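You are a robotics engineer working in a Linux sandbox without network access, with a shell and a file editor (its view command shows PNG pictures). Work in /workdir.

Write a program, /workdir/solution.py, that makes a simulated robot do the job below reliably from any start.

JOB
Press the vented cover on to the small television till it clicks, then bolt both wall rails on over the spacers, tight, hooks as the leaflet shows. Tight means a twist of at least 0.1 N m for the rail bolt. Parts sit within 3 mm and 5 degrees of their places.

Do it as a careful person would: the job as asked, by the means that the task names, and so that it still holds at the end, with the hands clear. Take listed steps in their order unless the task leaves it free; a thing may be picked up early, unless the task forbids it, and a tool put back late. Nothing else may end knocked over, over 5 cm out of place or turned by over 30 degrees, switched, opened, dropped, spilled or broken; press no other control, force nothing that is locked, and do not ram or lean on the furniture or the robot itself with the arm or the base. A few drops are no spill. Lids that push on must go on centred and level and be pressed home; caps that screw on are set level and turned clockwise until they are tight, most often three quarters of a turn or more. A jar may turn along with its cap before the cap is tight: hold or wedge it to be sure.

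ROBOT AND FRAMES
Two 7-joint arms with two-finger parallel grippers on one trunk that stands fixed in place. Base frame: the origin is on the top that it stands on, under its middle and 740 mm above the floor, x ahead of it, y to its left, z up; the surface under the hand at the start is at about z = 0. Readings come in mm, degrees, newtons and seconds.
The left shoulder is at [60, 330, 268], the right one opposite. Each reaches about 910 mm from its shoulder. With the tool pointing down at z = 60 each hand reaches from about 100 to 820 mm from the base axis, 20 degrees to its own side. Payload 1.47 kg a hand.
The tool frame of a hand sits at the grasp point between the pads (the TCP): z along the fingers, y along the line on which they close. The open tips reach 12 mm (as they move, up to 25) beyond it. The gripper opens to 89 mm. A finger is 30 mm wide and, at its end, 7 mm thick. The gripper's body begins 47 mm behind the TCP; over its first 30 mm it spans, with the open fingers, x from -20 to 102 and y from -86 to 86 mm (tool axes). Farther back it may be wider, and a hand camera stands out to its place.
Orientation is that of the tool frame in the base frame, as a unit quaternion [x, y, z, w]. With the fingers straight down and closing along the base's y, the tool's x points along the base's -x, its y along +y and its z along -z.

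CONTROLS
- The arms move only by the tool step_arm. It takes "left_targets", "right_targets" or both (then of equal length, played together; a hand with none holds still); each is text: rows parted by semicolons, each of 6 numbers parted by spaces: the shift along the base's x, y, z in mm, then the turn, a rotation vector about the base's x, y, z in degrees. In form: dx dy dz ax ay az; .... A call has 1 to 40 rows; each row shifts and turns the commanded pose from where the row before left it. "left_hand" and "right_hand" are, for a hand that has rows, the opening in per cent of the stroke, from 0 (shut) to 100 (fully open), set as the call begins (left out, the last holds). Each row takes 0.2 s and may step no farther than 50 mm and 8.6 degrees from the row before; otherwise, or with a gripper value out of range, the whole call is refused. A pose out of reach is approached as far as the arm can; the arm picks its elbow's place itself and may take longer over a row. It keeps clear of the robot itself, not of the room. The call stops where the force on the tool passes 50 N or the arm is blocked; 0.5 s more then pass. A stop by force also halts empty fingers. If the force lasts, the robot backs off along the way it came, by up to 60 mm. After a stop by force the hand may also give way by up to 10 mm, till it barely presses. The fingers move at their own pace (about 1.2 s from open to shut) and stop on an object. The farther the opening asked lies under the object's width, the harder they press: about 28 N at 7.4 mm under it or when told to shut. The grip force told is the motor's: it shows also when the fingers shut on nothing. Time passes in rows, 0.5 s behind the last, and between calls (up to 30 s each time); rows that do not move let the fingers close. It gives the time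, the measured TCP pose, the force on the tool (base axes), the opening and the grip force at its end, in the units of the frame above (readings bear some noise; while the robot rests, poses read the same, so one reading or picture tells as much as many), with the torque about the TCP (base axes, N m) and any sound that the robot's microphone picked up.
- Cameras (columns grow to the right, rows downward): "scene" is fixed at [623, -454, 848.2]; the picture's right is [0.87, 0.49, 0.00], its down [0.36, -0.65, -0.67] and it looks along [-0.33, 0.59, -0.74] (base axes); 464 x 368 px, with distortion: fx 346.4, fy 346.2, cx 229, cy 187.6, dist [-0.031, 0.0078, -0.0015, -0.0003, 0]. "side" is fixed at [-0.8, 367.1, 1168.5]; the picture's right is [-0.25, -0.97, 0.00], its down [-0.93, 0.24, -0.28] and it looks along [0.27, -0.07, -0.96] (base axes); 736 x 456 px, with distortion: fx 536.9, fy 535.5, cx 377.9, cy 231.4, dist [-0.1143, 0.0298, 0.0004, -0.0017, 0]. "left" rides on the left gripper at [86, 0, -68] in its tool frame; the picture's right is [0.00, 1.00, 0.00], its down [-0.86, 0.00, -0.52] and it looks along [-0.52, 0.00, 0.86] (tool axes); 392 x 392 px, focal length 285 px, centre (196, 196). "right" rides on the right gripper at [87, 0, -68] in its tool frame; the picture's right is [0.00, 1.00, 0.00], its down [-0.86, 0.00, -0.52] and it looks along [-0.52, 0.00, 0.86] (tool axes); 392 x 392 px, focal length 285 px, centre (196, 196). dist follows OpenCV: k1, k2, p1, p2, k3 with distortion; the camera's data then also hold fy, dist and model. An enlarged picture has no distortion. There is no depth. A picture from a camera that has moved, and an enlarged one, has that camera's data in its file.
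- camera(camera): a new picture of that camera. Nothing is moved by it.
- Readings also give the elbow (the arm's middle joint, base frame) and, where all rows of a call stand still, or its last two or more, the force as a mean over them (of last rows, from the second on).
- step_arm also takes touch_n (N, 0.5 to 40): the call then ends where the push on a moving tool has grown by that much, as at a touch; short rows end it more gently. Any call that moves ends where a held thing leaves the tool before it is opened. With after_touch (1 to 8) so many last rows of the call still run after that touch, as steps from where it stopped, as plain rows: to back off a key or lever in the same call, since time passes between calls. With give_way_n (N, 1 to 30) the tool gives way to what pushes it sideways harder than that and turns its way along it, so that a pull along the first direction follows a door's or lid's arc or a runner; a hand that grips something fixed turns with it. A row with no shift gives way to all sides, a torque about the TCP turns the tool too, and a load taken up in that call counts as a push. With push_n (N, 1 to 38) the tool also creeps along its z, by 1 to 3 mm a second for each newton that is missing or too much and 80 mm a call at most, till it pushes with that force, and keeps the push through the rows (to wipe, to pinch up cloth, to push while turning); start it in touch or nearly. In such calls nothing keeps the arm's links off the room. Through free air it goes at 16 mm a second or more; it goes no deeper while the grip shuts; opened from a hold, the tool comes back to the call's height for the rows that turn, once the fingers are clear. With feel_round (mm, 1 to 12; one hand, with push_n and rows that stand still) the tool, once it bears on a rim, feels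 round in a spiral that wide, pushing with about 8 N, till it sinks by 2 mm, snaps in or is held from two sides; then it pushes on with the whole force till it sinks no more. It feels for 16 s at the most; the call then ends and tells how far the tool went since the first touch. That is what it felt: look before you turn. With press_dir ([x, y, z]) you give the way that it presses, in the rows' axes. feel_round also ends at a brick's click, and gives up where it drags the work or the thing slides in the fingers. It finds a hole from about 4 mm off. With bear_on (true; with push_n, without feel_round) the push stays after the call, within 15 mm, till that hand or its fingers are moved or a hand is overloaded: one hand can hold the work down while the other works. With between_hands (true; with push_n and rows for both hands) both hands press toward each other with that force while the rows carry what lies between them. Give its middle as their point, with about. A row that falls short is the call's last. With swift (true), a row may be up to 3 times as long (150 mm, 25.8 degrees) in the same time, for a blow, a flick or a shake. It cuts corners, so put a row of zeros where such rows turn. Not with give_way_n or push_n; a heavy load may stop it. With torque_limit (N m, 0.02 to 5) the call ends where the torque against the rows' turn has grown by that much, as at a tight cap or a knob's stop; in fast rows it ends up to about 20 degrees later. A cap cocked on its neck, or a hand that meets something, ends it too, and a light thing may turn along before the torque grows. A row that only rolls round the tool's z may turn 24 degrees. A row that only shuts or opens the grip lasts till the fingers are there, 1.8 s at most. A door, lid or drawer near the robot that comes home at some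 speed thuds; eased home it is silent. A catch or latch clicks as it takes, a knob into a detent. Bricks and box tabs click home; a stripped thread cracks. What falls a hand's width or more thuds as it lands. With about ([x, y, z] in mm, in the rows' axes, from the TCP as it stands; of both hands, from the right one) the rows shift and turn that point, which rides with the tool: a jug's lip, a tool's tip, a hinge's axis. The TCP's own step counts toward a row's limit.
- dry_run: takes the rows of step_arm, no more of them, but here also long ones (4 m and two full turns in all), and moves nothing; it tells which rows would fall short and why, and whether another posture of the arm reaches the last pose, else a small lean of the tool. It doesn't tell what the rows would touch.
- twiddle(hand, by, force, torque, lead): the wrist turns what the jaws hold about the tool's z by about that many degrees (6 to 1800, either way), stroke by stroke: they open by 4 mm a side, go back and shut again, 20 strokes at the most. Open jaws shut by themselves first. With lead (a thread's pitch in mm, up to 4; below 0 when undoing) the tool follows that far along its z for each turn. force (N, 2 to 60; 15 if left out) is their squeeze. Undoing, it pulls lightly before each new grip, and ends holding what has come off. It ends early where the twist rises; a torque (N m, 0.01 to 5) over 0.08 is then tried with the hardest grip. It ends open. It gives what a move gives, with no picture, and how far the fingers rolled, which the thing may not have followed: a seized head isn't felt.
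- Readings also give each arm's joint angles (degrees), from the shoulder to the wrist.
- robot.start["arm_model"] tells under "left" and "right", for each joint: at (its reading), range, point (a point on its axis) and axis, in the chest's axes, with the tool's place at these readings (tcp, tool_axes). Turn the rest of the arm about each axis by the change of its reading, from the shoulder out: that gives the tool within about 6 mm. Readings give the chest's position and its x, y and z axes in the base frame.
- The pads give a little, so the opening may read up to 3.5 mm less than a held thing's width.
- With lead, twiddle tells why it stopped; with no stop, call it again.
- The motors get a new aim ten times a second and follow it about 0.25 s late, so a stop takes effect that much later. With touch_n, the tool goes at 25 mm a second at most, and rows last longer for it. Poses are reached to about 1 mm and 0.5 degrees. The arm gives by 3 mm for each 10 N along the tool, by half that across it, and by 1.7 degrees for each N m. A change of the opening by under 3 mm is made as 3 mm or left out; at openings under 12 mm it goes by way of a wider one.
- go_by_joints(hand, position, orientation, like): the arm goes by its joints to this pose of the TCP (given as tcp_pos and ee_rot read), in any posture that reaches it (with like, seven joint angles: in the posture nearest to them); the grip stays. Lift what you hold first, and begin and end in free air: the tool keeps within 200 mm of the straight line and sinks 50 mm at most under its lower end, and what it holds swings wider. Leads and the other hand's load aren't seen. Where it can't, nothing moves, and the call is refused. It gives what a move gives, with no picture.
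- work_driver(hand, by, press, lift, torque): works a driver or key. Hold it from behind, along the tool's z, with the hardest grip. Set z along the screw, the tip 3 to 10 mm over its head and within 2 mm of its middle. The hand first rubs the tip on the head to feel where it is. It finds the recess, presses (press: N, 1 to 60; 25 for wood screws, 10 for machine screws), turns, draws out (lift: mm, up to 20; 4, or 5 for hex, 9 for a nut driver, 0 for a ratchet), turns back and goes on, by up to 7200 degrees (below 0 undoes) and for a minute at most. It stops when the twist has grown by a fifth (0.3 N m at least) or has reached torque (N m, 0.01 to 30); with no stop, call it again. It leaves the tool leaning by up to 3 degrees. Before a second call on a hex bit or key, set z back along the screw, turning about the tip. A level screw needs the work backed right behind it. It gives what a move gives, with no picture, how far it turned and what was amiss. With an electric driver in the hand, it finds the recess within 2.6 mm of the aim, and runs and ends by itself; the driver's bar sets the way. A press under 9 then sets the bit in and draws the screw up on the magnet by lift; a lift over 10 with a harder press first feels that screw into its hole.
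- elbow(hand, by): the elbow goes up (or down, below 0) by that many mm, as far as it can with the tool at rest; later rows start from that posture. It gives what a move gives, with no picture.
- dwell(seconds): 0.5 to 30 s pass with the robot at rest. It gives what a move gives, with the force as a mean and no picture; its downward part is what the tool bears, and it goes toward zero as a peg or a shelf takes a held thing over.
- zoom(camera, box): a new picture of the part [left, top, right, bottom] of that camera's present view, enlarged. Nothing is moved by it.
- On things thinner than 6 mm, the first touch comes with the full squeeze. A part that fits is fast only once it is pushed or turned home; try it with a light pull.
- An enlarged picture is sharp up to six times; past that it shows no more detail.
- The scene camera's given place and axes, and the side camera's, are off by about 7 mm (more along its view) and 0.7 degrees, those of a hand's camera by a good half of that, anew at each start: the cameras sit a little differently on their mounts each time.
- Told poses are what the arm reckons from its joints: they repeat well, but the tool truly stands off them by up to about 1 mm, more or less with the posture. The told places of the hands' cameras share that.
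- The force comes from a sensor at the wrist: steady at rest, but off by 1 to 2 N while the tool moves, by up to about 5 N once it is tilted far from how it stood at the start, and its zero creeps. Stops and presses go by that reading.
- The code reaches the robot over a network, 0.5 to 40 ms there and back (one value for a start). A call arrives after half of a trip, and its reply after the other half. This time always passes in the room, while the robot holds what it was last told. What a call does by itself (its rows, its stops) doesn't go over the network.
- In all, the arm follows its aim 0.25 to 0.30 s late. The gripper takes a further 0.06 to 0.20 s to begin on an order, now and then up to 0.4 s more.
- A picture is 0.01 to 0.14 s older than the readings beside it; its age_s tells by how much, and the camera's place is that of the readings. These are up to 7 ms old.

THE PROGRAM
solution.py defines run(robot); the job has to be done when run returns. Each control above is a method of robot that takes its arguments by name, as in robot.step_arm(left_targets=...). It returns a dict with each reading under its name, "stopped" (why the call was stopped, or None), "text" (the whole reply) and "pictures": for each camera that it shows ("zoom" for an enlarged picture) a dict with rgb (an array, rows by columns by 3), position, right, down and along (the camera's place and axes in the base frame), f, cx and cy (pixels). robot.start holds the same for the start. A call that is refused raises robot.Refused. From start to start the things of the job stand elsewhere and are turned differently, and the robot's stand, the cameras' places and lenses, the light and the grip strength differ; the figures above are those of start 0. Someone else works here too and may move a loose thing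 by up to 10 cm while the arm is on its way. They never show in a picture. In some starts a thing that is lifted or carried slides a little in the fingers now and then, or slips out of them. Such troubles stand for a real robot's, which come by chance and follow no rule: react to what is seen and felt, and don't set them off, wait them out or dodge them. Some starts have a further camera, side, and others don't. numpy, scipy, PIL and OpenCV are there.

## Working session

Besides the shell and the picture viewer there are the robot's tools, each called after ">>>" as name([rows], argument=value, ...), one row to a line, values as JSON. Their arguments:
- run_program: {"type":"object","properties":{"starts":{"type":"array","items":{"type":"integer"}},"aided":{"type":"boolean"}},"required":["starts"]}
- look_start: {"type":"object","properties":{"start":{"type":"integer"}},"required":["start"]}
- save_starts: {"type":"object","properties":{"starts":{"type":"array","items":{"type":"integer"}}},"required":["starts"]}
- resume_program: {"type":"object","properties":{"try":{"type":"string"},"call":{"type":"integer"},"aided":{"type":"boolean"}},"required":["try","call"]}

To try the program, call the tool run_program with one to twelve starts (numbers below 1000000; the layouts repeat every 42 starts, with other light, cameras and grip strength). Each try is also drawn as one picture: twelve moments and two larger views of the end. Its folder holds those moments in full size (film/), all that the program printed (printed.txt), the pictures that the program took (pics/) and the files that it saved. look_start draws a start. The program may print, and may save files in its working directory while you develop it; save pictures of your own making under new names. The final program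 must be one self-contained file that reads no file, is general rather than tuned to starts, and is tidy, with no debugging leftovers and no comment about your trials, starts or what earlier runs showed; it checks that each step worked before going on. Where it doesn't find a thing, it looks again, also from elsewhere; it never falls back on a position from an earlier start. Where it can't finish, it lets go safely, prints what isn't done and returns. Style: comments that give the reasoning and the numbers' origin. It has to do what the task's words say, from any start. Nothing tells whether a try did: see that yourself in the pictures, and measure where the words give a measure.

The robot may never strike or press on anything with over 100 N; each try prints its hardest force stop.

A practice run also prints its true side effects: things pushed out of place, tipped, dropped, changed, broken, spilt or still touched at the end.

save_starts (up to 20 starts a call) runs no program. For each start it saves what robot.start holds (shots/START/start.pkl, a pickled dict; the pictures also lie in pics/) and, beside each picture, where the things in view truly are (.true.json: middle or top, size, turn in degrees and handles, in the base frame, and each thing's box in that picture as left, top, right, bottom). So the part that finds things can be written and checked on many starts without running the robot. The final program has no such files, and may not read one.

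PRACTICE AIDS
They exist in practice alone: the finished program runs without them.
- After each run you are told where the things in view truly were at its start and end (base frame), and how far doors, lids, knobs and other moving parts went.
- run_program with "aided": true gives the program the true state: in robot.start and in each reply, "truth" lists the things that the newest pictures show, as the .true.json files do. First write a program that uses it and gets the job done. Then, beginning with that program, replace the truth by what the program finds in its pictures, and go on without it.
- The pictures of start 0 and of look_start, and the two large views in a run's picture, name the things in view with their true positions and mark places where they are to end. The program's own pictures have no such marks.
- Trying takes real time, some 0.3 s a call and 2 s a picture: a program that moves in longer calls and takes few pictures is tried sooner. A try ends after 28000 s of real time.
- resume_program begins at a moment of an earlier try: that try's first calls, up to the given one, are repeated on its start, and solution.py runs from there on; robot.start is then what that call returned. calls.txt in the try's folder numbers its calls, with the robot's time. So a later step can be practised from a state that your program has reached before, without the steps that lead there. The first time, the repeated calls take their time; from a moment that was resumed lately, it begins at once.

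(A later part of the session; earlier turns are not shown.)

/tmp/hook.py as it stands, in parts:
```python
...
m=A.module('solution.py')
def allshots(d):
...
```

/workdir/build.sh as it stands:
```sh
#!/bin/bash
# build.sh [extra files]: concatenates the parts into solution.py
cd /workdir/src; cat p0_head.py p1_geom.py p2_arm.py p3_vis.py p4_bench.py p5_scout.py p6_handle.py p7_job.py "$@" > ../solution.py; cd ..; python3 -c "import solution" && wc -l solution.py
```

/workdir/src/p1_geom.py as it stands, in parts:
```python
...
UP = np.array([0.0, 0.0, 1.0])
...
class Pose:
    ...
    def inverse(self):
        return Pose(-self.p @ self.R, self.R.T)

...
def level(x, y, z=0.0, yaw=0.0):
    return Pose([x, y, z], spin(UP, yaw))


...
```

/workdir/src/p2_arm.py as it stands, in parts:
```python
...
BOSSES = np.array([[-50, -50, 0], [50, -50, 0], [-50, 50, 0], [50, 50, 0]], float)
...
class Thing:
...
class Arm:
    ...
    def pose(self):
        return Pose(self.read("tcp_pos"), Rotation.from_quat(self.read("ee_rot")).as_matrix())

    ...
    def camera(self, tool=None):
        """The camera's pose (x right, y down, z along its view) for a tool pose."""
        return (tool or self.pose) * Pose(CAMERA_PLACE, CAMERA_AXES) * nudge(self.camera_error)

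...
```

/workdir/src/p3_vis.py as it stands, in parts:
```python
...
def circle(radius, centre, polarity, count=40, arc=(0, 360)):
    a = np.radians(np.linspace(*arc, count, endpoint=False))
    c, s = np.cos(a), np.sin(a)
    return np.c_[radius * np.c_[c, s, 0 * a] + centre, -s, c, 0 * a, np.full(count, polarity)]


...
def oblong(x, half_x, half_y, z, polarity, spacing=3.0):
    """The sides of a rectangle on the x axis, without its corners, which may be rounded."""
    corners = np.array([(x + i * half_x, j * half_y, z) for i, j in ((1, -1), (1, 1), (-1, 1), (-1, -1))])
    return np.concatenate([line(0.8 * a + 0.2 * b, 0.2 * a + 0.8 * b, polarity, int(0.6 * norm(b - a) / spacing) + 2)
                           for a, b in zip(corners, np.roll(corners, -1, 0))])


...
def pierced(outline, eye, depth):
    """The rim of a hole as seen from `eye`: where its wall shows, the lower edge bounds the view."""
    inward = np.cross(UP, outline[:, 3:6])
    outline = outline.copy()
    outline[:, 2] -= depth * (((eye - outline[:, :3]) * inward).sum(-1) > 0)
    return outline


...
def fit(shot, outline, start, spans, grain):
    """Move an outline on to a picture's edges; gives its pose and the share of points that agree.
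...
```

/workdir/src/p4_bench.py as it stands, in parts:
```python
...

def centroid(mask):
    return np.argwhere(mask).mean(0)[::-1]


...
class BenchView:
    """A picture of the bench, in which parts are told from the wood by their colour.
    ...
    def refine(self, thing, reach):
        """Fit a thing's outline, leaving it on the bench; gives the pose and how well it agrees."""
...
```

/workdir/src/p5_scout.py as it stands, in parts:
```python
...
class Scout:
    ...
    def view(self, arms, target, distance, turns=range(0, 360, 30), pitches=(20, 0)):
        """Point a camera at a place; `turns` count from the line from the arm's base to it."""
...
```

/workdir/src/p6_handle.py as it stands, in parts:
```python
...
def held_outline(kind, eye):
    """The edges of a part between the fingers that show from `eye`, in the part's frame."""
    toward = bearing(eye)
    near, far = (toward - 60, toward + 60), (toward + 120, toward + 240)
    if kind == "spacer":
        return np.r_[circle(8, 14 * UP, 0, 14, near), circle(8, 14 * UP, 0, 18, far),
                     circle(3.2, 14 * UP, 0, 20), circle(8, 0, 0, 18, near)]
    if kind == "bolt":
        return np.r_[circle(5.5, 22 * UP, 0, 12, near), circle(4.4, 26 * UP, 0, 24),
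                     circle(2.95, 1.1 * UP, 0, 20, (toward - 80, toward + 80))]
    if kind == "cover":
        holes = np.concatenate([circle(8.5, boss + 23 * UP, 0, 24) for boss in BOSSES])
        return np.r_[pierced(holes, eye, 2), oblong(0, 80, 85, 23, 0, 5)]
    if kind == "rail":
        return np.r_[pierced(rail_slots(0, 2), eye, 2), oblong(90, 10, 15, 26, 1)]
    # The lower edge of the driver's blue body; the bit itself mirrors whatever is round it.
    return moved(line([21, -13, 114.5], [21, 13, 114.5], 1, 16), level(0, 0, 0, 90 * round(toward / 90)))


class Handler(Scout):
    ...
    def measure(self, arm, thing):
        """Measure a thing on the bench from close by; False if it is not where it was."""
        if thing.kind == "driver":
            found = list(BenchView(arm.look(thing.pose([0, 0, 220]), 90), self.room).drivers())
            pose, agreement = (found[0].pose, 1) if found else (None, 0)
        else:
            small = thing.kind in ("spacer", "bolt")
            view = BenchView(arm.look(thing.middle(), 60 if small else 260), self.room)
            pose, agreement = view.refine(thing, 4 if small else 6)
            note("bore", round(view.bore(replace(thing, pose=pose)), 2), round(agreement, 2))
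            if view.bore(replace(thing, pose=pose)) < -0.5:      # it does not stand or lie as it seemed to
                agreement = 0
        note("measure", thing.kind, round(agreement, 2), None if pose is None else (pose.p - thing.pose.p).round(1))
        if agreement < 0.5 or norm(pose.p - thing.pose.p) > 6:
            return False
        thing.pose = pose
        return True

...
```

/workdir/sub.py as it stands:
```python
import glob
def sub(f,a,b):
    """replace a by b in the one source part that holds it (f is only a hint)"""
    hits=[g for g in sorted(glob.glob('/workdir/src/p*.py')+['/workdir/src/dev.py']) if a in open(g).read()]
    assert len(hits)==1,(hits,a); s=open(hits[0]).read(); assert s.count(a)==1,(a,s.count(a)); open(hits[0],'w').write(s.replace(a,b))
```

```bash
cd /workdir && python3 rec.py runs/030_start186 4 1.0 "[65,66,69,76,79]"; grep -h "cover" runs/030_*/notes.txt | grep -E "peek|hand|grip" | cut -c1-100
```

```text
5
76 grip cover left 36.0 [0.7 0.3 0.1] 10
78 in hand cover 1 [0.  0.2 1.5] 0.0 0.52
78 peek cover off(tool) [ 0.6 -0.5 -0.4] tilt 0 0.2 yaw 0
81 in hand cover 1 [0.  0.2 1.6] 0.1 0.47
81 peek cover off(tool) [ 0.1  0.3 -0.1] tilt 0 0.1 yaw 0
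80 grip cover left 36.0 [-0.1 -0.2 -0.3] 0
82 in hand cover 1 [-0.  -0.1  1.1] 0.4 0.64
82 peek cover off(tool) [-0.3  0.2 -0.4] tilt 0 0.2 yaw 1
85 in hand cover 1 [-0.  -0.1  1.3] 0.7 0.58
85 peek cover off(tool) [ 0.3  0.1 -0.1] tilt 0 0.3 yaw 0
71 grip cover left 36.0 [0.5 0.2 0. ] 0
73 in hand cover 1 [-0.  -0.1  0.7] 0.1 0.43
73 peek cover off(tool) [ 0.6 -0.5 -0.2] tilt 0 0.2 yaw 0
76 in hand cover 1 [-0.  -0.3  1. ] 0.3 0.55
76 peek cover off(tool) [-0.1 -0.  -0.1] tilt 0 0.3 yaw 0
75 grip cover left 36.0 [-0.1  0.1 -0.5] 10
77 in hand cover 1 [-0.   0.4  1.3] -0.2 0.66
77 peek cover off(tool) [ 0.1 -0.2 -0.6] tilt 0 0.0 yaw 0
80 in hand cover 1 [0.  0.4 1.4] 0.1 0.56
80 peek cover off(tool) [-1.2 -0.1  0.2] tilt 1 0.2 yaw 0
99 grip cover left 35.9 [-0.   0.   0.6] 0
101 in hand cover 1 [0.  0.2 1.8] 0.1 0.6
101 peek cover off(tool) [ 0.2 -0.2  0.2] tilt 0 0.2 yaw 0
104 in hand cover 1 [0.  0.1 1.9] 0.2 0.56
104 peek cover off(tool) [ 1.   0.  -0.1] tilt 0 0.0 yaw 0
74 grip cover left 36.1 [ 0.3  0.4 -0.3] 10
76 in hand cover 1 [0.  1.1 0.7] 0.8 0.28
76 peek cover off(tool) [ 4.2  0.  -0.7] tilt 0 0.1 yaw 0
79 in hand cover 1 [ 0.  -1.9 -0.5] -0.0 0.3
79 peek cover off(tool) [ 5.  -0.3 -1.6] tilt 0 0.2 yaw 0
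78 grip cover left 36.1 [-0.8  0.4  0. ] 0
80 in hand cover 1 [ 0.  -0.   1.3] 0.6 0.48
80 peek cover off(tool) [ 0.4  0.2 -0.2] tilt 0 0.3 yaw 0
83 in hand cover 1 [ 0.  -0.   1.4] 0.8 0.52
83 peek cover off(tool) [ 0.7 -0.2 -0. ] tilt 0 0.3 yaw 0
90 grip cover left 36.0 [ 1.1  0.4 -0.6] 20
92 in hand cover 1 [ 0.  -0.9  1.5] 2.9 0.5
92 peek cover off(tool) [ 0.1 -0.4 -0. ] tilt 3 0.1 yaw 0
94 in hand cover 1 [ 0.  -1.   1.4] 3.0 0.54
94 peek cover off(tool) [-0.1 -0.2  0.6] tilt 3 0.1 yaw 0
106 grip cover left 36.0 [ 0.1  0.1 -0.4] 0
108 in hand cover 1 [ 0.  -0.1  1.7] 0.4 0.43
108 peek cover off(tool) [ 0.5  0.  -0.2] tilt 0 0.1 yaw 0
111 in hand cover 1 [0.  0.2 1.5] 0.4 0.51
111 peek cover off(tool) [ 0.9  0.  -0.1] tilt 0 0.3 yaw 0
81 grip cover left 36.0 [-0.1  0.1 -0.4] 0
83 in hand cover 1 [ 0.  -0.2  1.4] 0.2 0.43
83 peek cover off(tool) [ 0.6 -0.3  0.2] tilt 0 0.2 yaw 0
86 in hand cover 1 [-0.   0.1 -3.8] -0.4 0.42
86 peek cover off(tool) [0.9 0.1 5.4] tilt 1 0.1 yaw 0
66 grip cover left 69.9 [ 0.4 -0.  -0.3] 10
68 in hand cover 1 [ 0.  -2.1  1. ] 0.4 0.43
68 peek cover off(tool) [-0.2 -5.1 -0.3] tilt 0 0.1 yaw 0
71 in hand cover 1 [ 0.  -1.6  1.3] 0.6 0.54
71 peek cover off(tool) [-0.1 -4.6 -0.1] tilt 0 0.1 yaw 0
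94 grip cover left 36.1 [-0.  -0.3  0.1] 10
96 in hand cover 1 [0.  0.1 0.1] 0.5 0.72
96 peek cover off(tool) [ 0.3 -0.2 -0.2] tilt 0 0.1 yaw 0
98 in hand cover 1 [0.  0.  0.1] 0.4 0.71
98 peek cover off(tool) [ 0.7  0.2 -0.5] tilt 0 0.2 yaw 0
```

View /workdir/v/a.png

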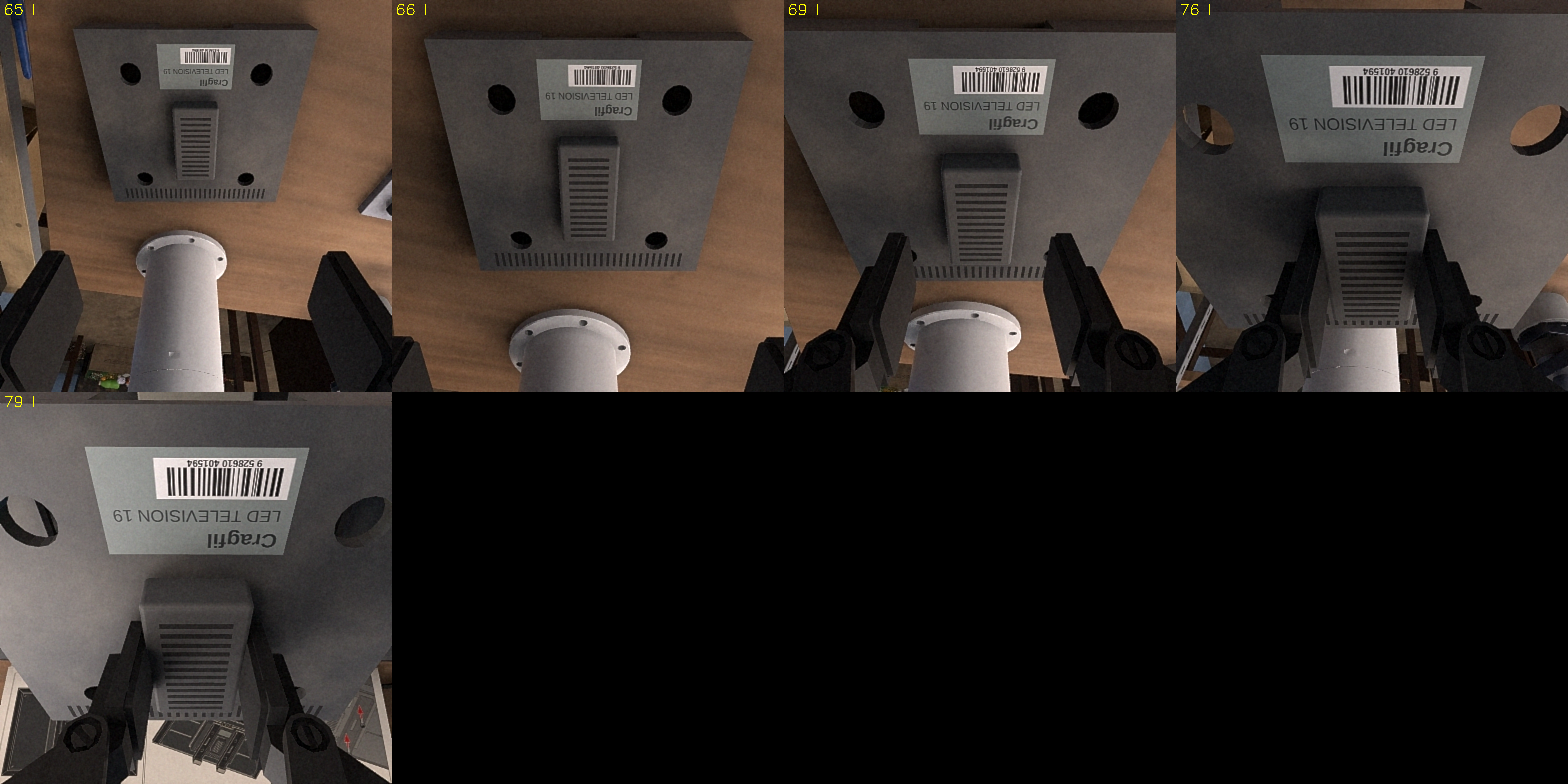

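```bash
cd /workdir && cat > /tmp/cov.py <<'EOF'
import sys,pickle,warnings; sys.path.insert(0,'/tmp'); sys.path.insert(0,'/workdir'); warnings.simplefilter('ignore')
from hook import *
def go(d):
    out=[]
    calls={int(l.split()[0]) for l in open(d+'/notes.txt') if 'measure cover' in l}
    for n,shot,room,T,holding in allshots(d):
        if n not in calls: continue
        for t in T:
            if t['name']!='vented cover': continue
            v=m.BenchView(shot,room); pose=m.level(*t['centre'][:2],0,t['yaw']+90)
            st=pose*m.level(*np.random.default_rng(n).uniform(-3,3,2),0,1)
            row=[]
            p,a=v.refine(m.Thing('cover',st),6); e=pose.inverse()*p; row.append([*e.p[:2],e.yaw,a])
            holes=np.concatenate([m.circle(8.5,b+23*m.UP,-1,24) for b in m.BOSSES])
            for o in (holes,m.pierced(holes,st.inverse()(shot.camera.p),2)):
                p,a=m.fit(shot,o,st,[6,6,0,0,0,3],1.3); e=pose.inverse()*p; row.append([*e.p[:2],e.yaw,a])
            out.append((d[5:],n,round(shot.camera.p[2]),np.array(row)))
    return out
from multiprocessing import Pool
with Pool(2) as p: R=[r for o in p.map(go,sys.argv[1:],1) for r in o]
for near in (False,True):
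    X=np.array([r[3] for r in R if (r[2]<200)==near]); print('near',near,len(X))
    print(' rms',np.sqrt((X[...,:3]**2).mean(0)).round(2).tolist(),'max',abs(X[...,:3]).max(0).round(1).tolist(),'min agree',X[...,3].min(0).round(2))
for r in R:
    if abs(r[3][1:,:2]).max()>1.5 or r[3][1:,3].min()<0.6: print(r[:3],r[3].round(1).tolist())
EOF
python3 /tmp/cov.py runs/021_* runs/025_* runs/028_* runs/030_*; grep -E "drive|TROUBLE|bolt touch|bolt felt" runs/030_start193/notes.txt | cut -c1-160
```

```text
near False 44
 rms [[0.61, 0.59, 0.29], [0.59, 0.63, 0.3], [0.67, 0.63, 0.3]] max [[1.4, 1.3, 0.5], [1.6, 1.7, 0.5], [1.6, 1.6, 0.6]] min agree [0.89 0.83 0.82]
near True 44
 rms [[1.16, 0.47, 0.31], [0.61, 0.56, 0.43], [0.62, 0.59, 0.59]] max [[4.6, 1.0, 0.6], [1.3, 1.5, 1.2], [1.6, 1.3, 1.4]] min agree [0.54 0.36 0.39]
('021_start112', 76, 159) [[-0.5, -0.3, -0.3, 0.9], [-0.1, 0.1, -0.6, 0.5], [-0.3, 0.4, -0.3, 0.4]]
('021_start113', 64, 144) [[0.0, -0.5, -0.0, 0.8], [0.2, -0.9, -0.2, 0.6], [0.6, -1.3, -0.2, 0.5]]
('021_start114', 78, 158) [[-0.7, -0.0, 0.2, 0.9], [-0.5, -0.0, 0.2, 0.5], [-0.2, 0.5, 0.2, 0.5]]
('021_start115', 100, 155) [[-0.1, -0.6, -0.5, 0.9], [-0.4, -0.7, -0.4, 0.6], [-0.7, -0.9, -0.3, 0.5]]
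('021_start116', 63, 163) [[-0.1, 0.6, 0.1, 0.9], [0.1, 0.5, 0.0, 0.6], [0.3, 0.2, -0.3, 0.5]]
('021_start117', 69, 262) [[0.7, 1.1, -0.1, 1.0], [0.4, 1.7, -0.1, 0.9], [0.5, 1.6, -0.1, 0.9]]
('021_start117', 72, 152) [[0.1, 0.4, -0.0, 0.9], [0.1, 0.6, -0.1, 0.6], [0.0, 0.8, -0.2, 0.5]]
('021_start120', 72, 163) [[-0.7, 0.5, -0.1, 0.9], [-0.7, 0.3, 0.2, 0.6], [-0.9, 0.0, 0.2, 0.5]]
('021_start121', 95, 156) [[-0.2, 0.3, -0.0, 0.9], [0.5, -0.1, -0.0, 0.4], [0.6, -0.0, -0.0, 0.5]]
('021_start122', 68, 280) [[-1.4, 0.2, 0.1, 1.0], [-1.6, -0.3, 0.1, 1.0], [-1.6, -0.4, 0.1, 1.0]]
('021_start122', 71, 184) [[-0.9, -0.1, 0.3, 0.9], [-1.0, -0.4, 0.4, 0.5], [-1.3, -0.6, 0.3, 0.5]]
('021_start123', 77, 155) [[-0.7, -0.1, 0.3, 0.9], [-0.5, 0.0, 0.2, 0.6], [-0.7, 0.3, 0.3, 0.5]]
('025_start118', 75, 158) [[-0.8, 0.6, 0.2, 0.9], [-0.2, 0.4, 0.2, 0.5], [-0.2, 0.1, 0.4, 0.5]]
('025_start124', 66, 261) [[-0.3, -1.3, 0.0, 1.0], [0.1, -1.6, 0.1, 1.0], [0.4, -1.6, 0.1, 1.0]]
('025_start124', 69, 152) [[-0.2, -0.3, 0.1, 0.9], [0.1, -0.3, 0.1, 0.6], [0.1, -0.7, 0.5, 0.5]]
('025_start125', 67, 154) [[0.3, -0.6, 0.3, 0.9], [0.9, -0.2, 0.1, 0.5], [0.6, 0.0, 0.1, 0.5]]
('025_start126', 108, 157) [[-0.9, -0.3, -0.5, 0.9], [-0.4, -0.8, -0.0, 0.5], [-0.2, -0.8, 0.8, 0.4]]
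('025_start127', 68, 155) [[-0.2, 0.6, -0.4, 0.9], [0.4, 0.1, -0.3, 0.6], [0.4, -0.0, -0.5, 0.5]]
('025_start128', 65, 155) [[-1.5, -1.0, 0.3, 0.9], [-0.1, -1.5, 1.2, 0.5], [-0.3, -1.2, 1.3, 0.5]]
('025_start129', 105, 147) [[0.6, -0.4, -0.2, 0.8], [0.3, -0.3, -0.4, 0.6], [-0.3, -0.0, -0.7, 0.5]]
('025_start130', 78, 154) [[-0.5, -0.2, 0.5, 0.9], [0.6, -0.8, 0.2, 0.5], [0.7, -0.6, 0.6, 0.6]]
('025_start131', 93, 163) [[1.3, 0.6, 0.4, 0.9], [0.9, -0.1, 0.2, 0.5], [0.7, -0.3, 0.3, 0.4]]
('025_start132', 66, 165) [[-1.2, 0.7, 0.3, 0.9], [-1.3, 1.0, 0.1, 0.6], [-0.7, 0.7, -0.7, 0.5]]
('025_start132', 86, 165) [[-1.0, 0.2, 0.1, 0.9], [-1.1, 0.2, 0.1, 0.5], [-0.5, 0.8, -1.4, 0.5]]
('025_start133', 67, 160) [[-0.7, -0.1, 0.4, 0.8], [-0.3, 0.7, 0.2, 0.5], [-0.1, -0.0, 1.0, 0.4]]
('025_start134', 76, 159) [[0.1, 0.3, -0.1, 0.9], [1.2, 0.9, -1.2, 0.4], [0.8, 0.1, -0.3, 0.4]]
('028_start126', 104, 159) [[-0.8, -0.5, -0.6, 0.9], [0.2, -1.3, 0.7, 0.4], [-0.2, -1.0, 0.7, 0.4]]
('028_start132', 66, 164) [[-0.8, 0.6, 0.3, 0.9], [-0.9, 0.6, 0.3, 0.5], [-0.2, 1.0, -0.8, 0.5]]
('028_start133', 67, 160) [[-0.5, -0.5, 0.4, 0.8], [-0.3, -0.6, 0.5, 0.5], [0.3, -0.1, 1.2, 0.5]]
('028_start137', 92, 154) [[-0.4, 0.5, -0.5, 0.9], [0.6, 0.2, -0.6, 0.5], [0.5, 0.1, -0.5, 0.6]]
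('028_start140', 64, 154) [[-0.6, 0.4, -0.5, 0.9], [-0.0, -0.0, -0.9, 0.4], [-0.1, -0.1, -1.2, 0.5]]
('028_start149', 65, 165) [[-0.8, -0.0, -0.5, 0.9], [-0.1, 0.3, -0.3, 0.4], [-0.1, 0.6, -0.5, 0.5]]
('028_start155', 64, 144) [[4.2, -0.2, -0.1, 0.5], [0.3, -0.5, -0.3, 0.7], [0.6, -0.7, -0.1, 0.5]]
('028_start165', 78, 158) [[-0.3, -0.2, 0.1, 0.9], [-0.1, 0.3, -0.1, 0.6], [-0.4, 0.3, -0.1, 0.5]]
('030_start177', 66, 255) [[-1.3, 0.1, 0.4, 1.0], [-1.2, -0.3, 0.4, 1.0], [-1.6, -0.4, 0.4, 0.9]]
('030_start177', 69, 146) [[-1.2, 0.3, 0.3, 0.9], [-1.2, 0.3, 0.3, 0.6], [-1.4, -0.1, 0.0, 0.5]]
('030_start178', 76, 153) [[0.0, 0.6, -0.4, 0.9], [-0.0, 0.4, -0.2, 0.6], [-0.2, 0.3, -0.5, 0.5]]
('030_start180', 64, 159) [[-0.8, 0.2, 0.1, 0.9], [-0.2, 0.1, 0.1, 0.4], [0.0, 0.3, -0.2, 0.4]]
('030_start181', 71, 144) [[-1.2, 0.5, -0.4, 0.9], [-1.3, 0.1, -0.4, 0.6], [-1.6, -0.3, -0.4, 0.4]]
('030_start183', 93, 143) [[-0.7, -0.2, -0.1, 0.8], [-0.7, -0.5, -0.1, 0.6], [-0.5, -0.8, -0.5, 0.6]]
('030_start186', 69, 140) [[4.6, 0.3, -0.3, 0.7], [0.4, 0.7, -0.3, 0.6], [0.5, 0.8, -0.5, 0.5]]
('030_start187', 75, 160) [[-1.4, -0.5, 0.0, 0.9], [-0.6, -0.5, 0.6, 0.5], [-0.7, -0.4, 0.8, 0.5]]
('030_start189', 102, 149) [[-0.5, 0.9, 0.4, 0.9], [-0.4, 0.9, 0.4, 0.6], [-0.3, 1.2, 0.8, 0.5]]
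('030_start190', 78, 146) [[-0.7, -0.3, 0.3, 0.9], [0.4, 0.2, 0.7, 0.5], [0.4, -0.1, 0.4, 0.6]]
('030_start193', 87, 182) [[0.3, -0.7, -0.2, 0.9], [0.1, -0.7, -0.1, 0.4], [0.1, -0.9, -0.1, 0.5]]
45 survey left [505. 264. 426.] {'cover': 1, 'spacer': 4, 'rail': 0, 'bolt': 0, 'driver': 0, 'bolt block': 0, 'other': 1}
51 survey right [ 353. -638.  426.] {'cover': 1, 'spacer': 4, 'rail': 1, 'bolt': 4, 'driver': 0, 'bolt block': 1, 'other': 1}
56 survey right [ 207. -376.  426.] {'cover': 1, 'spacer': 4, 'rail': 1, 'bolt': 4, 'driver': 0, 'bolt block': 1, 'other': 1}
61 survey right [ 341. -649.  426.] {'cover': 1, 'spacer': 4, 'rail': 1, 'bolt': 4, 'driver': 1, 'bolt block': 1, 'other': 1}
67 survey right [376.  94. 426.] {'cover': 1, 'spacer': 4, 'rail': 1, 'bolt': 4, 'driver': 1, 'bolt block': 1, 'other': 1}
73 survey right [152. 102. 437.] {'cover': 1, 'spacer': 4, 'rail': 1, 'bolt': 4, 'driver': 1, 'bolt block': 1, 'other': 1}
80 survey right [ 203. -658.  426.] {'cover': 1, 'spacer': 4, 'rail': 2, 'bolt': 4, 'driver': 1, 'bolt block': 1, 'other': 1}
168 TROUBLE fit_spacer (2,) the left arm was stopped: stopped (left hand): the held thing left the tool; the commanded pose is now the measured one
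168 truth [('l spacer', [443.0, 304.0, 7.0], -55.0, 0), ('l spacer', [362.0, 335.0, 7.0], -15.0, 0), ('l spacer', [250.0, -189.0, 62.0], 180.0, 0), ('l spacer',
312 bolt touch 2.4 [0.7 0.9]
338 bolt touch 2.1 [-0.3  1.6]
363 bolt touch -0.1 [0.6 1.7]
390 bolt touch 0.1 [0.9 0.8]
395 measure driver 1 [-0.  -0.3  0. ]
398 measure driver 1 [ 0. -0.  0.]
401 grip driver right 42.0 [ 0.3 -0.   0.5] 0
402 in hand driver 0 [1.4 0.  0. ] 0.0 1.0
402 peek driver off(tool) [1.4 0.2 0. ] tilt 0 0.3 yaw 0
404 in hand driver 1 [ 0.   0.  -0.1] 0.0 1.0
404 peek driver off(tool) [ 0.9 -0.1 -0.8] tilt 0 0.2 yaw 0
406 in hand driver 1 [-0.   0.  -2.9] 0.0 1.0
406 peek driver off(tool) [1.2 0.5 0.6] tilt 0 0.3 yaw 0
409 drive 0.0 2.3 [-0.2 -0. ] [ 0.05 -0.14  0.09] ['heard: click', 'stopped: the twist has grown']
412 in hand driver 1 [-0.   0.   0.1] 0.0 1.0
412 peek driver off(tool) [ 1.2 -0.4  0.1] tilt 0 0.3 yaw 0
414 in hand driver 1 [0.  0.  0.2] 0.0 1.0
414 peek driver off(tool) [ 1.  -0.3  1.1] tilt 1 0.3 yaw 0
417 drive 0.0 2.3 [0.6 0.3] [ 0.06 -0.17  0.1 ] ['heard: click', 'stopped: the twist has grown']
420 in hand driver 1 [ 0.  -0.   0.6] 0.0 1.0
420 peek driver off(tool) [0.4 0.5 0.2] tilt 1 1.0 yaw 0
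422 in hand driver 1 [-0.   0.   0.6] 0.0 1.0
422 peek driver off(tool) [ 0.8 -0.1  1. ] tilt 0 0.2 yaw 0
426 drive 0.0 2.6 [0.7 0.4] [ 0.08 -0.16  0.09] ['heard: click', 'stopped: the twist has grown']
429 in hand driver 1 [-0.  -0.  -0.6] 0.0 1.0
429 peek driver off(tool) [0.6 0.8 2.1] tilt 0 0.8 yaw 0
431 in hand driver 1 [ 0.   0.  -0.5] 0.0 1.0
431 peek driver off(tool) [0.8 0.6 2.7] tilt 1 0.1 yaw 0
434 drive 0.0 0.9 [0.7 0.9] [ 0.06 -0.14  0.1 ] ['heard: click', 'stopped: the twist has grown']
437 in hand driver 1 [ 0.   0.  -0.3] 0.0 1.0
437 peek driver off(tool) [ 1.  -0.   2.5] tilt 0 1.0 yaw 0
440 in hand driver 1 [ 0.  -0.  -0.6] 0.0 1.0
440 peek driver off(tool) [ 0.4 -0.6  2.4] tilt 1 0.2 yaw 0
```

```bash
cd /workdir && awk '$1>=128 && $1<=165' runs/030_start190/notes.txt | grep -v -E "ring|bore" | cut -c1-420; echo; awk '$1>=210 && $1<=245' runs/030_start192/notes.txt | grep -v -E "ring|bore"| cut -c1-620; echo;  awk '$1>=160 && $1<=200' runs/030_start193/notes.txt | grep -v -E "ring|bore"| cut -c1-420; echo; awk '$1>=375 && $1<=440' runs/030_start188/notes.txt | grep -v -E "ring|bore|truth"| cut -c1-160
```

```text
130 measure spacer 1.0 [ 1.1 -1.4  0. ]
133 grip spacer left 15.8 [ 0.   0.4 -0.2] 0
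134 in hand spacer 0 [-0.3 -0.   0. ] 0.0 0.83
134 peek spacer off(tool) [ 0.5 -0.2 -0. ] tilt 0 0.2 yaw 
136 in hand spacer 1 [0.  0.  0.1] 0.0 0.9
136 peek spacer off(tool) [ 0.2 -0.3  0.7] tilt 0 0.2 yaw 
137 TROUBLE fit_spacer (1,) the left arm was stopped: stopped (left hand): the held thing left the tool; the commanded pose is now the measured one
137 truth [('l spacer', [434.0, 469.0, 7.0], 134.0, 0), ('l spacer', [301.0, 160.0, 62.0], 59.0, 0), ('l spacer', [138.0, 476.0, 7.0], 152.0, 0), ('l spacer', [476.0, 484.0, 7.0], 13.0, 0), ('all rail', [311.0, -70.0, 13.0], -87.0, 0), ('all rail', [332.0, -141.0, 13.0], 86.0, 0), ('ed cover', [350.0, 210.0, 56.0], -90.0, 0), ('ail bolt', [100.0, -37.0, 13.0], -105.0, 0), ('ail bolt', [180.0, -75.0, 13.0], 17.0, 0), 
142 measure spacer 1.0 [0.1 0.2 0. ]
145 measure spacer 0.99 [ 0.2 -0.2  0. ]
148 grip spacer left 15.1 [ 0.1  0.  -0. ] 0
149 in hand spacer 0 [-0.4 -0.1 -0. ] 0.0 0.87
149 peek spacer off(tool) [ 0.4 -0.6 -0. ] tilt 0 0.3 yaw 
151 in hand spacer 1 [ 0. -0.  0.] -0.1 0.91
151 peek spacer off(tool) [ 0.6 -0.1  0.3] tilt 0 0.3 yaw 
153 in hand spacer 1 [ 0. -0.  0.] -0.0 0.93
153 peek spacer off(tool) [-0.  -0.4 -0.2] tilt 0 0.2 yaw 
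154 mark 1 boss [ 0.  -0.5]
156 spacer touch 0.2
159 mark 1 spacer [ 0.7 -0.7]
163 measure spacer 1.0 [0.4 0.9 0. ]

212 measure rail 0.98 [1.1 0.3 0. ]
215 measure rail 0.96 [-0.5 -0.1  0. ]
220 grip rail left 34.1 [ 0.2 -0.5  0.6] 0
221 TROUBLE fit_rail (0, 1) the rail slipped out of the fingers
221 truth [('l spacer', [349.0, 109.0, 62.0], -24.0, 0), ('l spacer', [249.0, 110.0, 62.0], 17.0, 0), ('l spacer', [249.0, 210.0, 62.0], -38.0, 0), ('l spacer', [350.0, 209.0, 62.0], -6.0, 0), ('all rail', [300.0, 209.0, 82.0], -90.0, 0), ('all rail', [277.0, -202.0, 13.0], 88.0, 0), ('ed cover', [299.0, 159.0, 56.0], -91.0, 0), ('ail bolt', [101.0, -122.0, 13.0], -171.0, 0), ('ail bolt', [97.0, -188.0, 13.0], 120.0, 0), ('ail bolt', [272.0, -352.0, 13.0], -30.0, 0), ('ail bolt', [197.0, -323.0, 13.0], -50.0, 0), ('; red: o', [502.0, -165.0, 108.0], None, None), ('ewdriver', [506.0, -166.0, 159.0], -112.0, 0), ('
227 survey left [263. -86. 437.] {'cover': 0, 'spacer': 0, 'rail': 1, 'bolt': 4, 'driver': 1, 'bolt block': 1, 'other': 2}
230 measure rail 1.0 [-0.   0.1  0. ]
233 measure rail 1.08 [-0.3  0.1  0. ]
238 grip rail left 34.1 [ 0.4  0.3 -1. ] 0
240 in hand rail 1 [ 0.  -0.1  0.3] 0.4 1.0
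240 peek rail off(tool) [-0.2  0.5 -0.5] tilt 0 0.3 yaw 0
242 in hand rail 1 [ 0.  -0.  -4.5] 2.6 0.99
242 peek rail off(tool) [ 0.2 -0.4  0.9] tilt 3 2.7 yaw 0
244 mark 0 spacer [-0.1  0.5]

161 measure spacer 1.0 [-0.1 -0.1  0. ]
164 grip spacer left 16.1 [ 0.5  0.  -0.2] 0
165 in hand spacer 0 [-0.2  0.4  0. ] 0.0 0.9
165 peek spacer off(tool) [-0.4 -0.2 -0. ] tilt 1 0.2 yaw 
167 in hand spacer 1 [ 0.  -0.1 -0. ] 0.1 0.93
167 peek spacer off(tool) [-0.7 -0.1 -0.1] tilt 0 0.2 yaw 
168 TROUBLE fit_spacer (2,) the left arm was stopped: stopped (left hand): the held thing left the tool; the commanded pose is now the measured one
168 truth [('l spacer', [443.0, 304.0, 7.0], -55.0, 0), ('l spacer', [362.0, 335.0, 7.0], -15.0, 0), ('l spacer', [250.0, -189.0, 62.0], 180.0, 0), ('l spacer', [349.0, -189.0, 62.0], 81.0, 0), ('all rail', [69.0, -595.0, 13.0], -72.0, 0), ('all rail', [285.0, -473.0, 13.0], -91.0, 0), ('ed cover', [300.0, -140.0, 56.0], -90.0, 0), ('ail bolt', [97.0, -425.0, 13.0], 175.0, 0), ('ail bolt', [275.0, -411.0, 13.0], 20.0
173 measure spacer 1.0 [0.1 0.6 0. ]
176 measure spacer 1.0 [-0.2 -1.   0. ]
179 grip spacer left 15.6 [ 0.6  0.3 -0.1] 0
180 in hand spacer 0 [-0.2  0.4  0. ] 0.0 0.9
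180 peek spacer off(tool) [-0.9 -0.1 -0. ] tilt 0 0.2 yaw 
182 in hand spacer 1 [ 0.  -0.1 -0. ] 0.1 0.91
182 peek spacer off(tool) [-1.  -0.3 -0.2] tilt 0 0.3 yaw 
185 in hand spacer 1 [ 0. -0. -0.] 0.1 0.93
185 peek spacer off(tool) [-1.1 -0.2 -0.2] tilt 0 0.1 yaw 
186 mark 2 boss [-0.2 -0.1]
192 spacer touch -0.0
195 mark 2 spacer [-0.2  0. ]
198 measure spacer 1.0 [-0.5  0.6  0. ]

377 measure bolt 0.83 [ 0.1  0.  -0. ]
380 grip bolt right 10.5 [-0.1 -0.3  0.1] 0
382 in hand bolt 1 [ 0.   0.1 -0.4] 0.7 0.73
382 peek bolt off(tool) [-0.2 -0.4  0.8] tilt 82 83.4 yaw 
384 in hand bolt 1 [ 0.  -0.1 -0.2] -3.5 0.75
384 peek bolt off(tool) [-0.2 -0.   0.7] tilt 82 83.3 yaw 
388 TROUBLE fit_bolt (3,) a bolt had first to be moved to a free spot
400 measure bolt 0.66 [ 3.3 -0.  -0. ]
403 measure bolt 0.65 [0.2 0.1 0. ]
410 grip bolt right 10.5 [ 0.1 -0.1 -0.2] 24
412 in hand bolt 1 [ 0.  -0.1 -2.3] 2.2 0.68
412 peek bolt off(tool) [-0.8  0.4 -0.4] tilt 83 81.3 yaw 
415 in hand bolt 1 [-0.   0.1 -0.4] 0.8 0.84
415 peek bolt off(tool) [-0.6  0.4  0. ] tilt 2 0.2 yaw 
419 TROUBLE fit_bolt (3,) a bolt had first to be moved to a free spot
425 measure bolt 0.94 [ 0.1 -0.1  0. ]
428 measure bolt 0.85 [0.1 0.2 0. ]
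432 grip bolt right 10.8 [ 0.6 -0.2 -0.3] 10
433 in hand bolt 0 [ 0.3 -0.1  0. ] 0.0 0.77
433 peek bolt off(tool) [0.  0.9 0. ] tilt 2 0.1 yaw 
435 in hand bolt 1 [-0.  0.  0.] -0.4 0.79
435 peek bolt off(tool) [-0.4  0.7  0.1] tilt 2 0.1 yaw 
439 in hand bolt 1 [0.  0.1 0.8] 0.1 0.89
439 peek bolt off(tool) [-0.2 -0.1 -0.6] tilt 1 0.1 yaw 
440   slot 0.96 1.0 [0.3 0.1]
```

```bash
cd /workdir && cat > /tmp/e.py <<'EOF'
from sub import sub
sub('', '''            pose, agreement = view.refine(thing, 4 if small else 6)
''', '''            pose, agreement = view.refine(thing, 4 if small else 6)
            if thing.kind == "cover":       # from close by its ends may be out of view, but not its holes
                pose, _ = fit(view.shot, cover_holes(-1), pose, [6, 6, 0, 0, 0, 0], 1.3)
''')
sub('', '''        holes = np.concatenate([circle(8.5, boss + 23 * UP, 0, 24) for boss in BOSSES])
        return np.r_[pierced(holes, eye, 2), oblong(0, 80, 85, 23, 0, 5)]''', '''        return np.r_[pierced(cover_holes(0), eye, 2), oblong(0, 80, 85, 23, 0, 5)]''')
sub('', '''def centroid(mask):''', '''def cover_holes(polarity):
    return np.concatenate([circle(8.5, boss + 23 * UP, polarity, 24) for boss in BOSSES])


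def centroid(mask):''')
EOF
PYTHONPATH=/workdir python3 /tmp/e.py; ./build.sh dev.py; python3 -c "import solution"
```

```text
2007 solution.py
```

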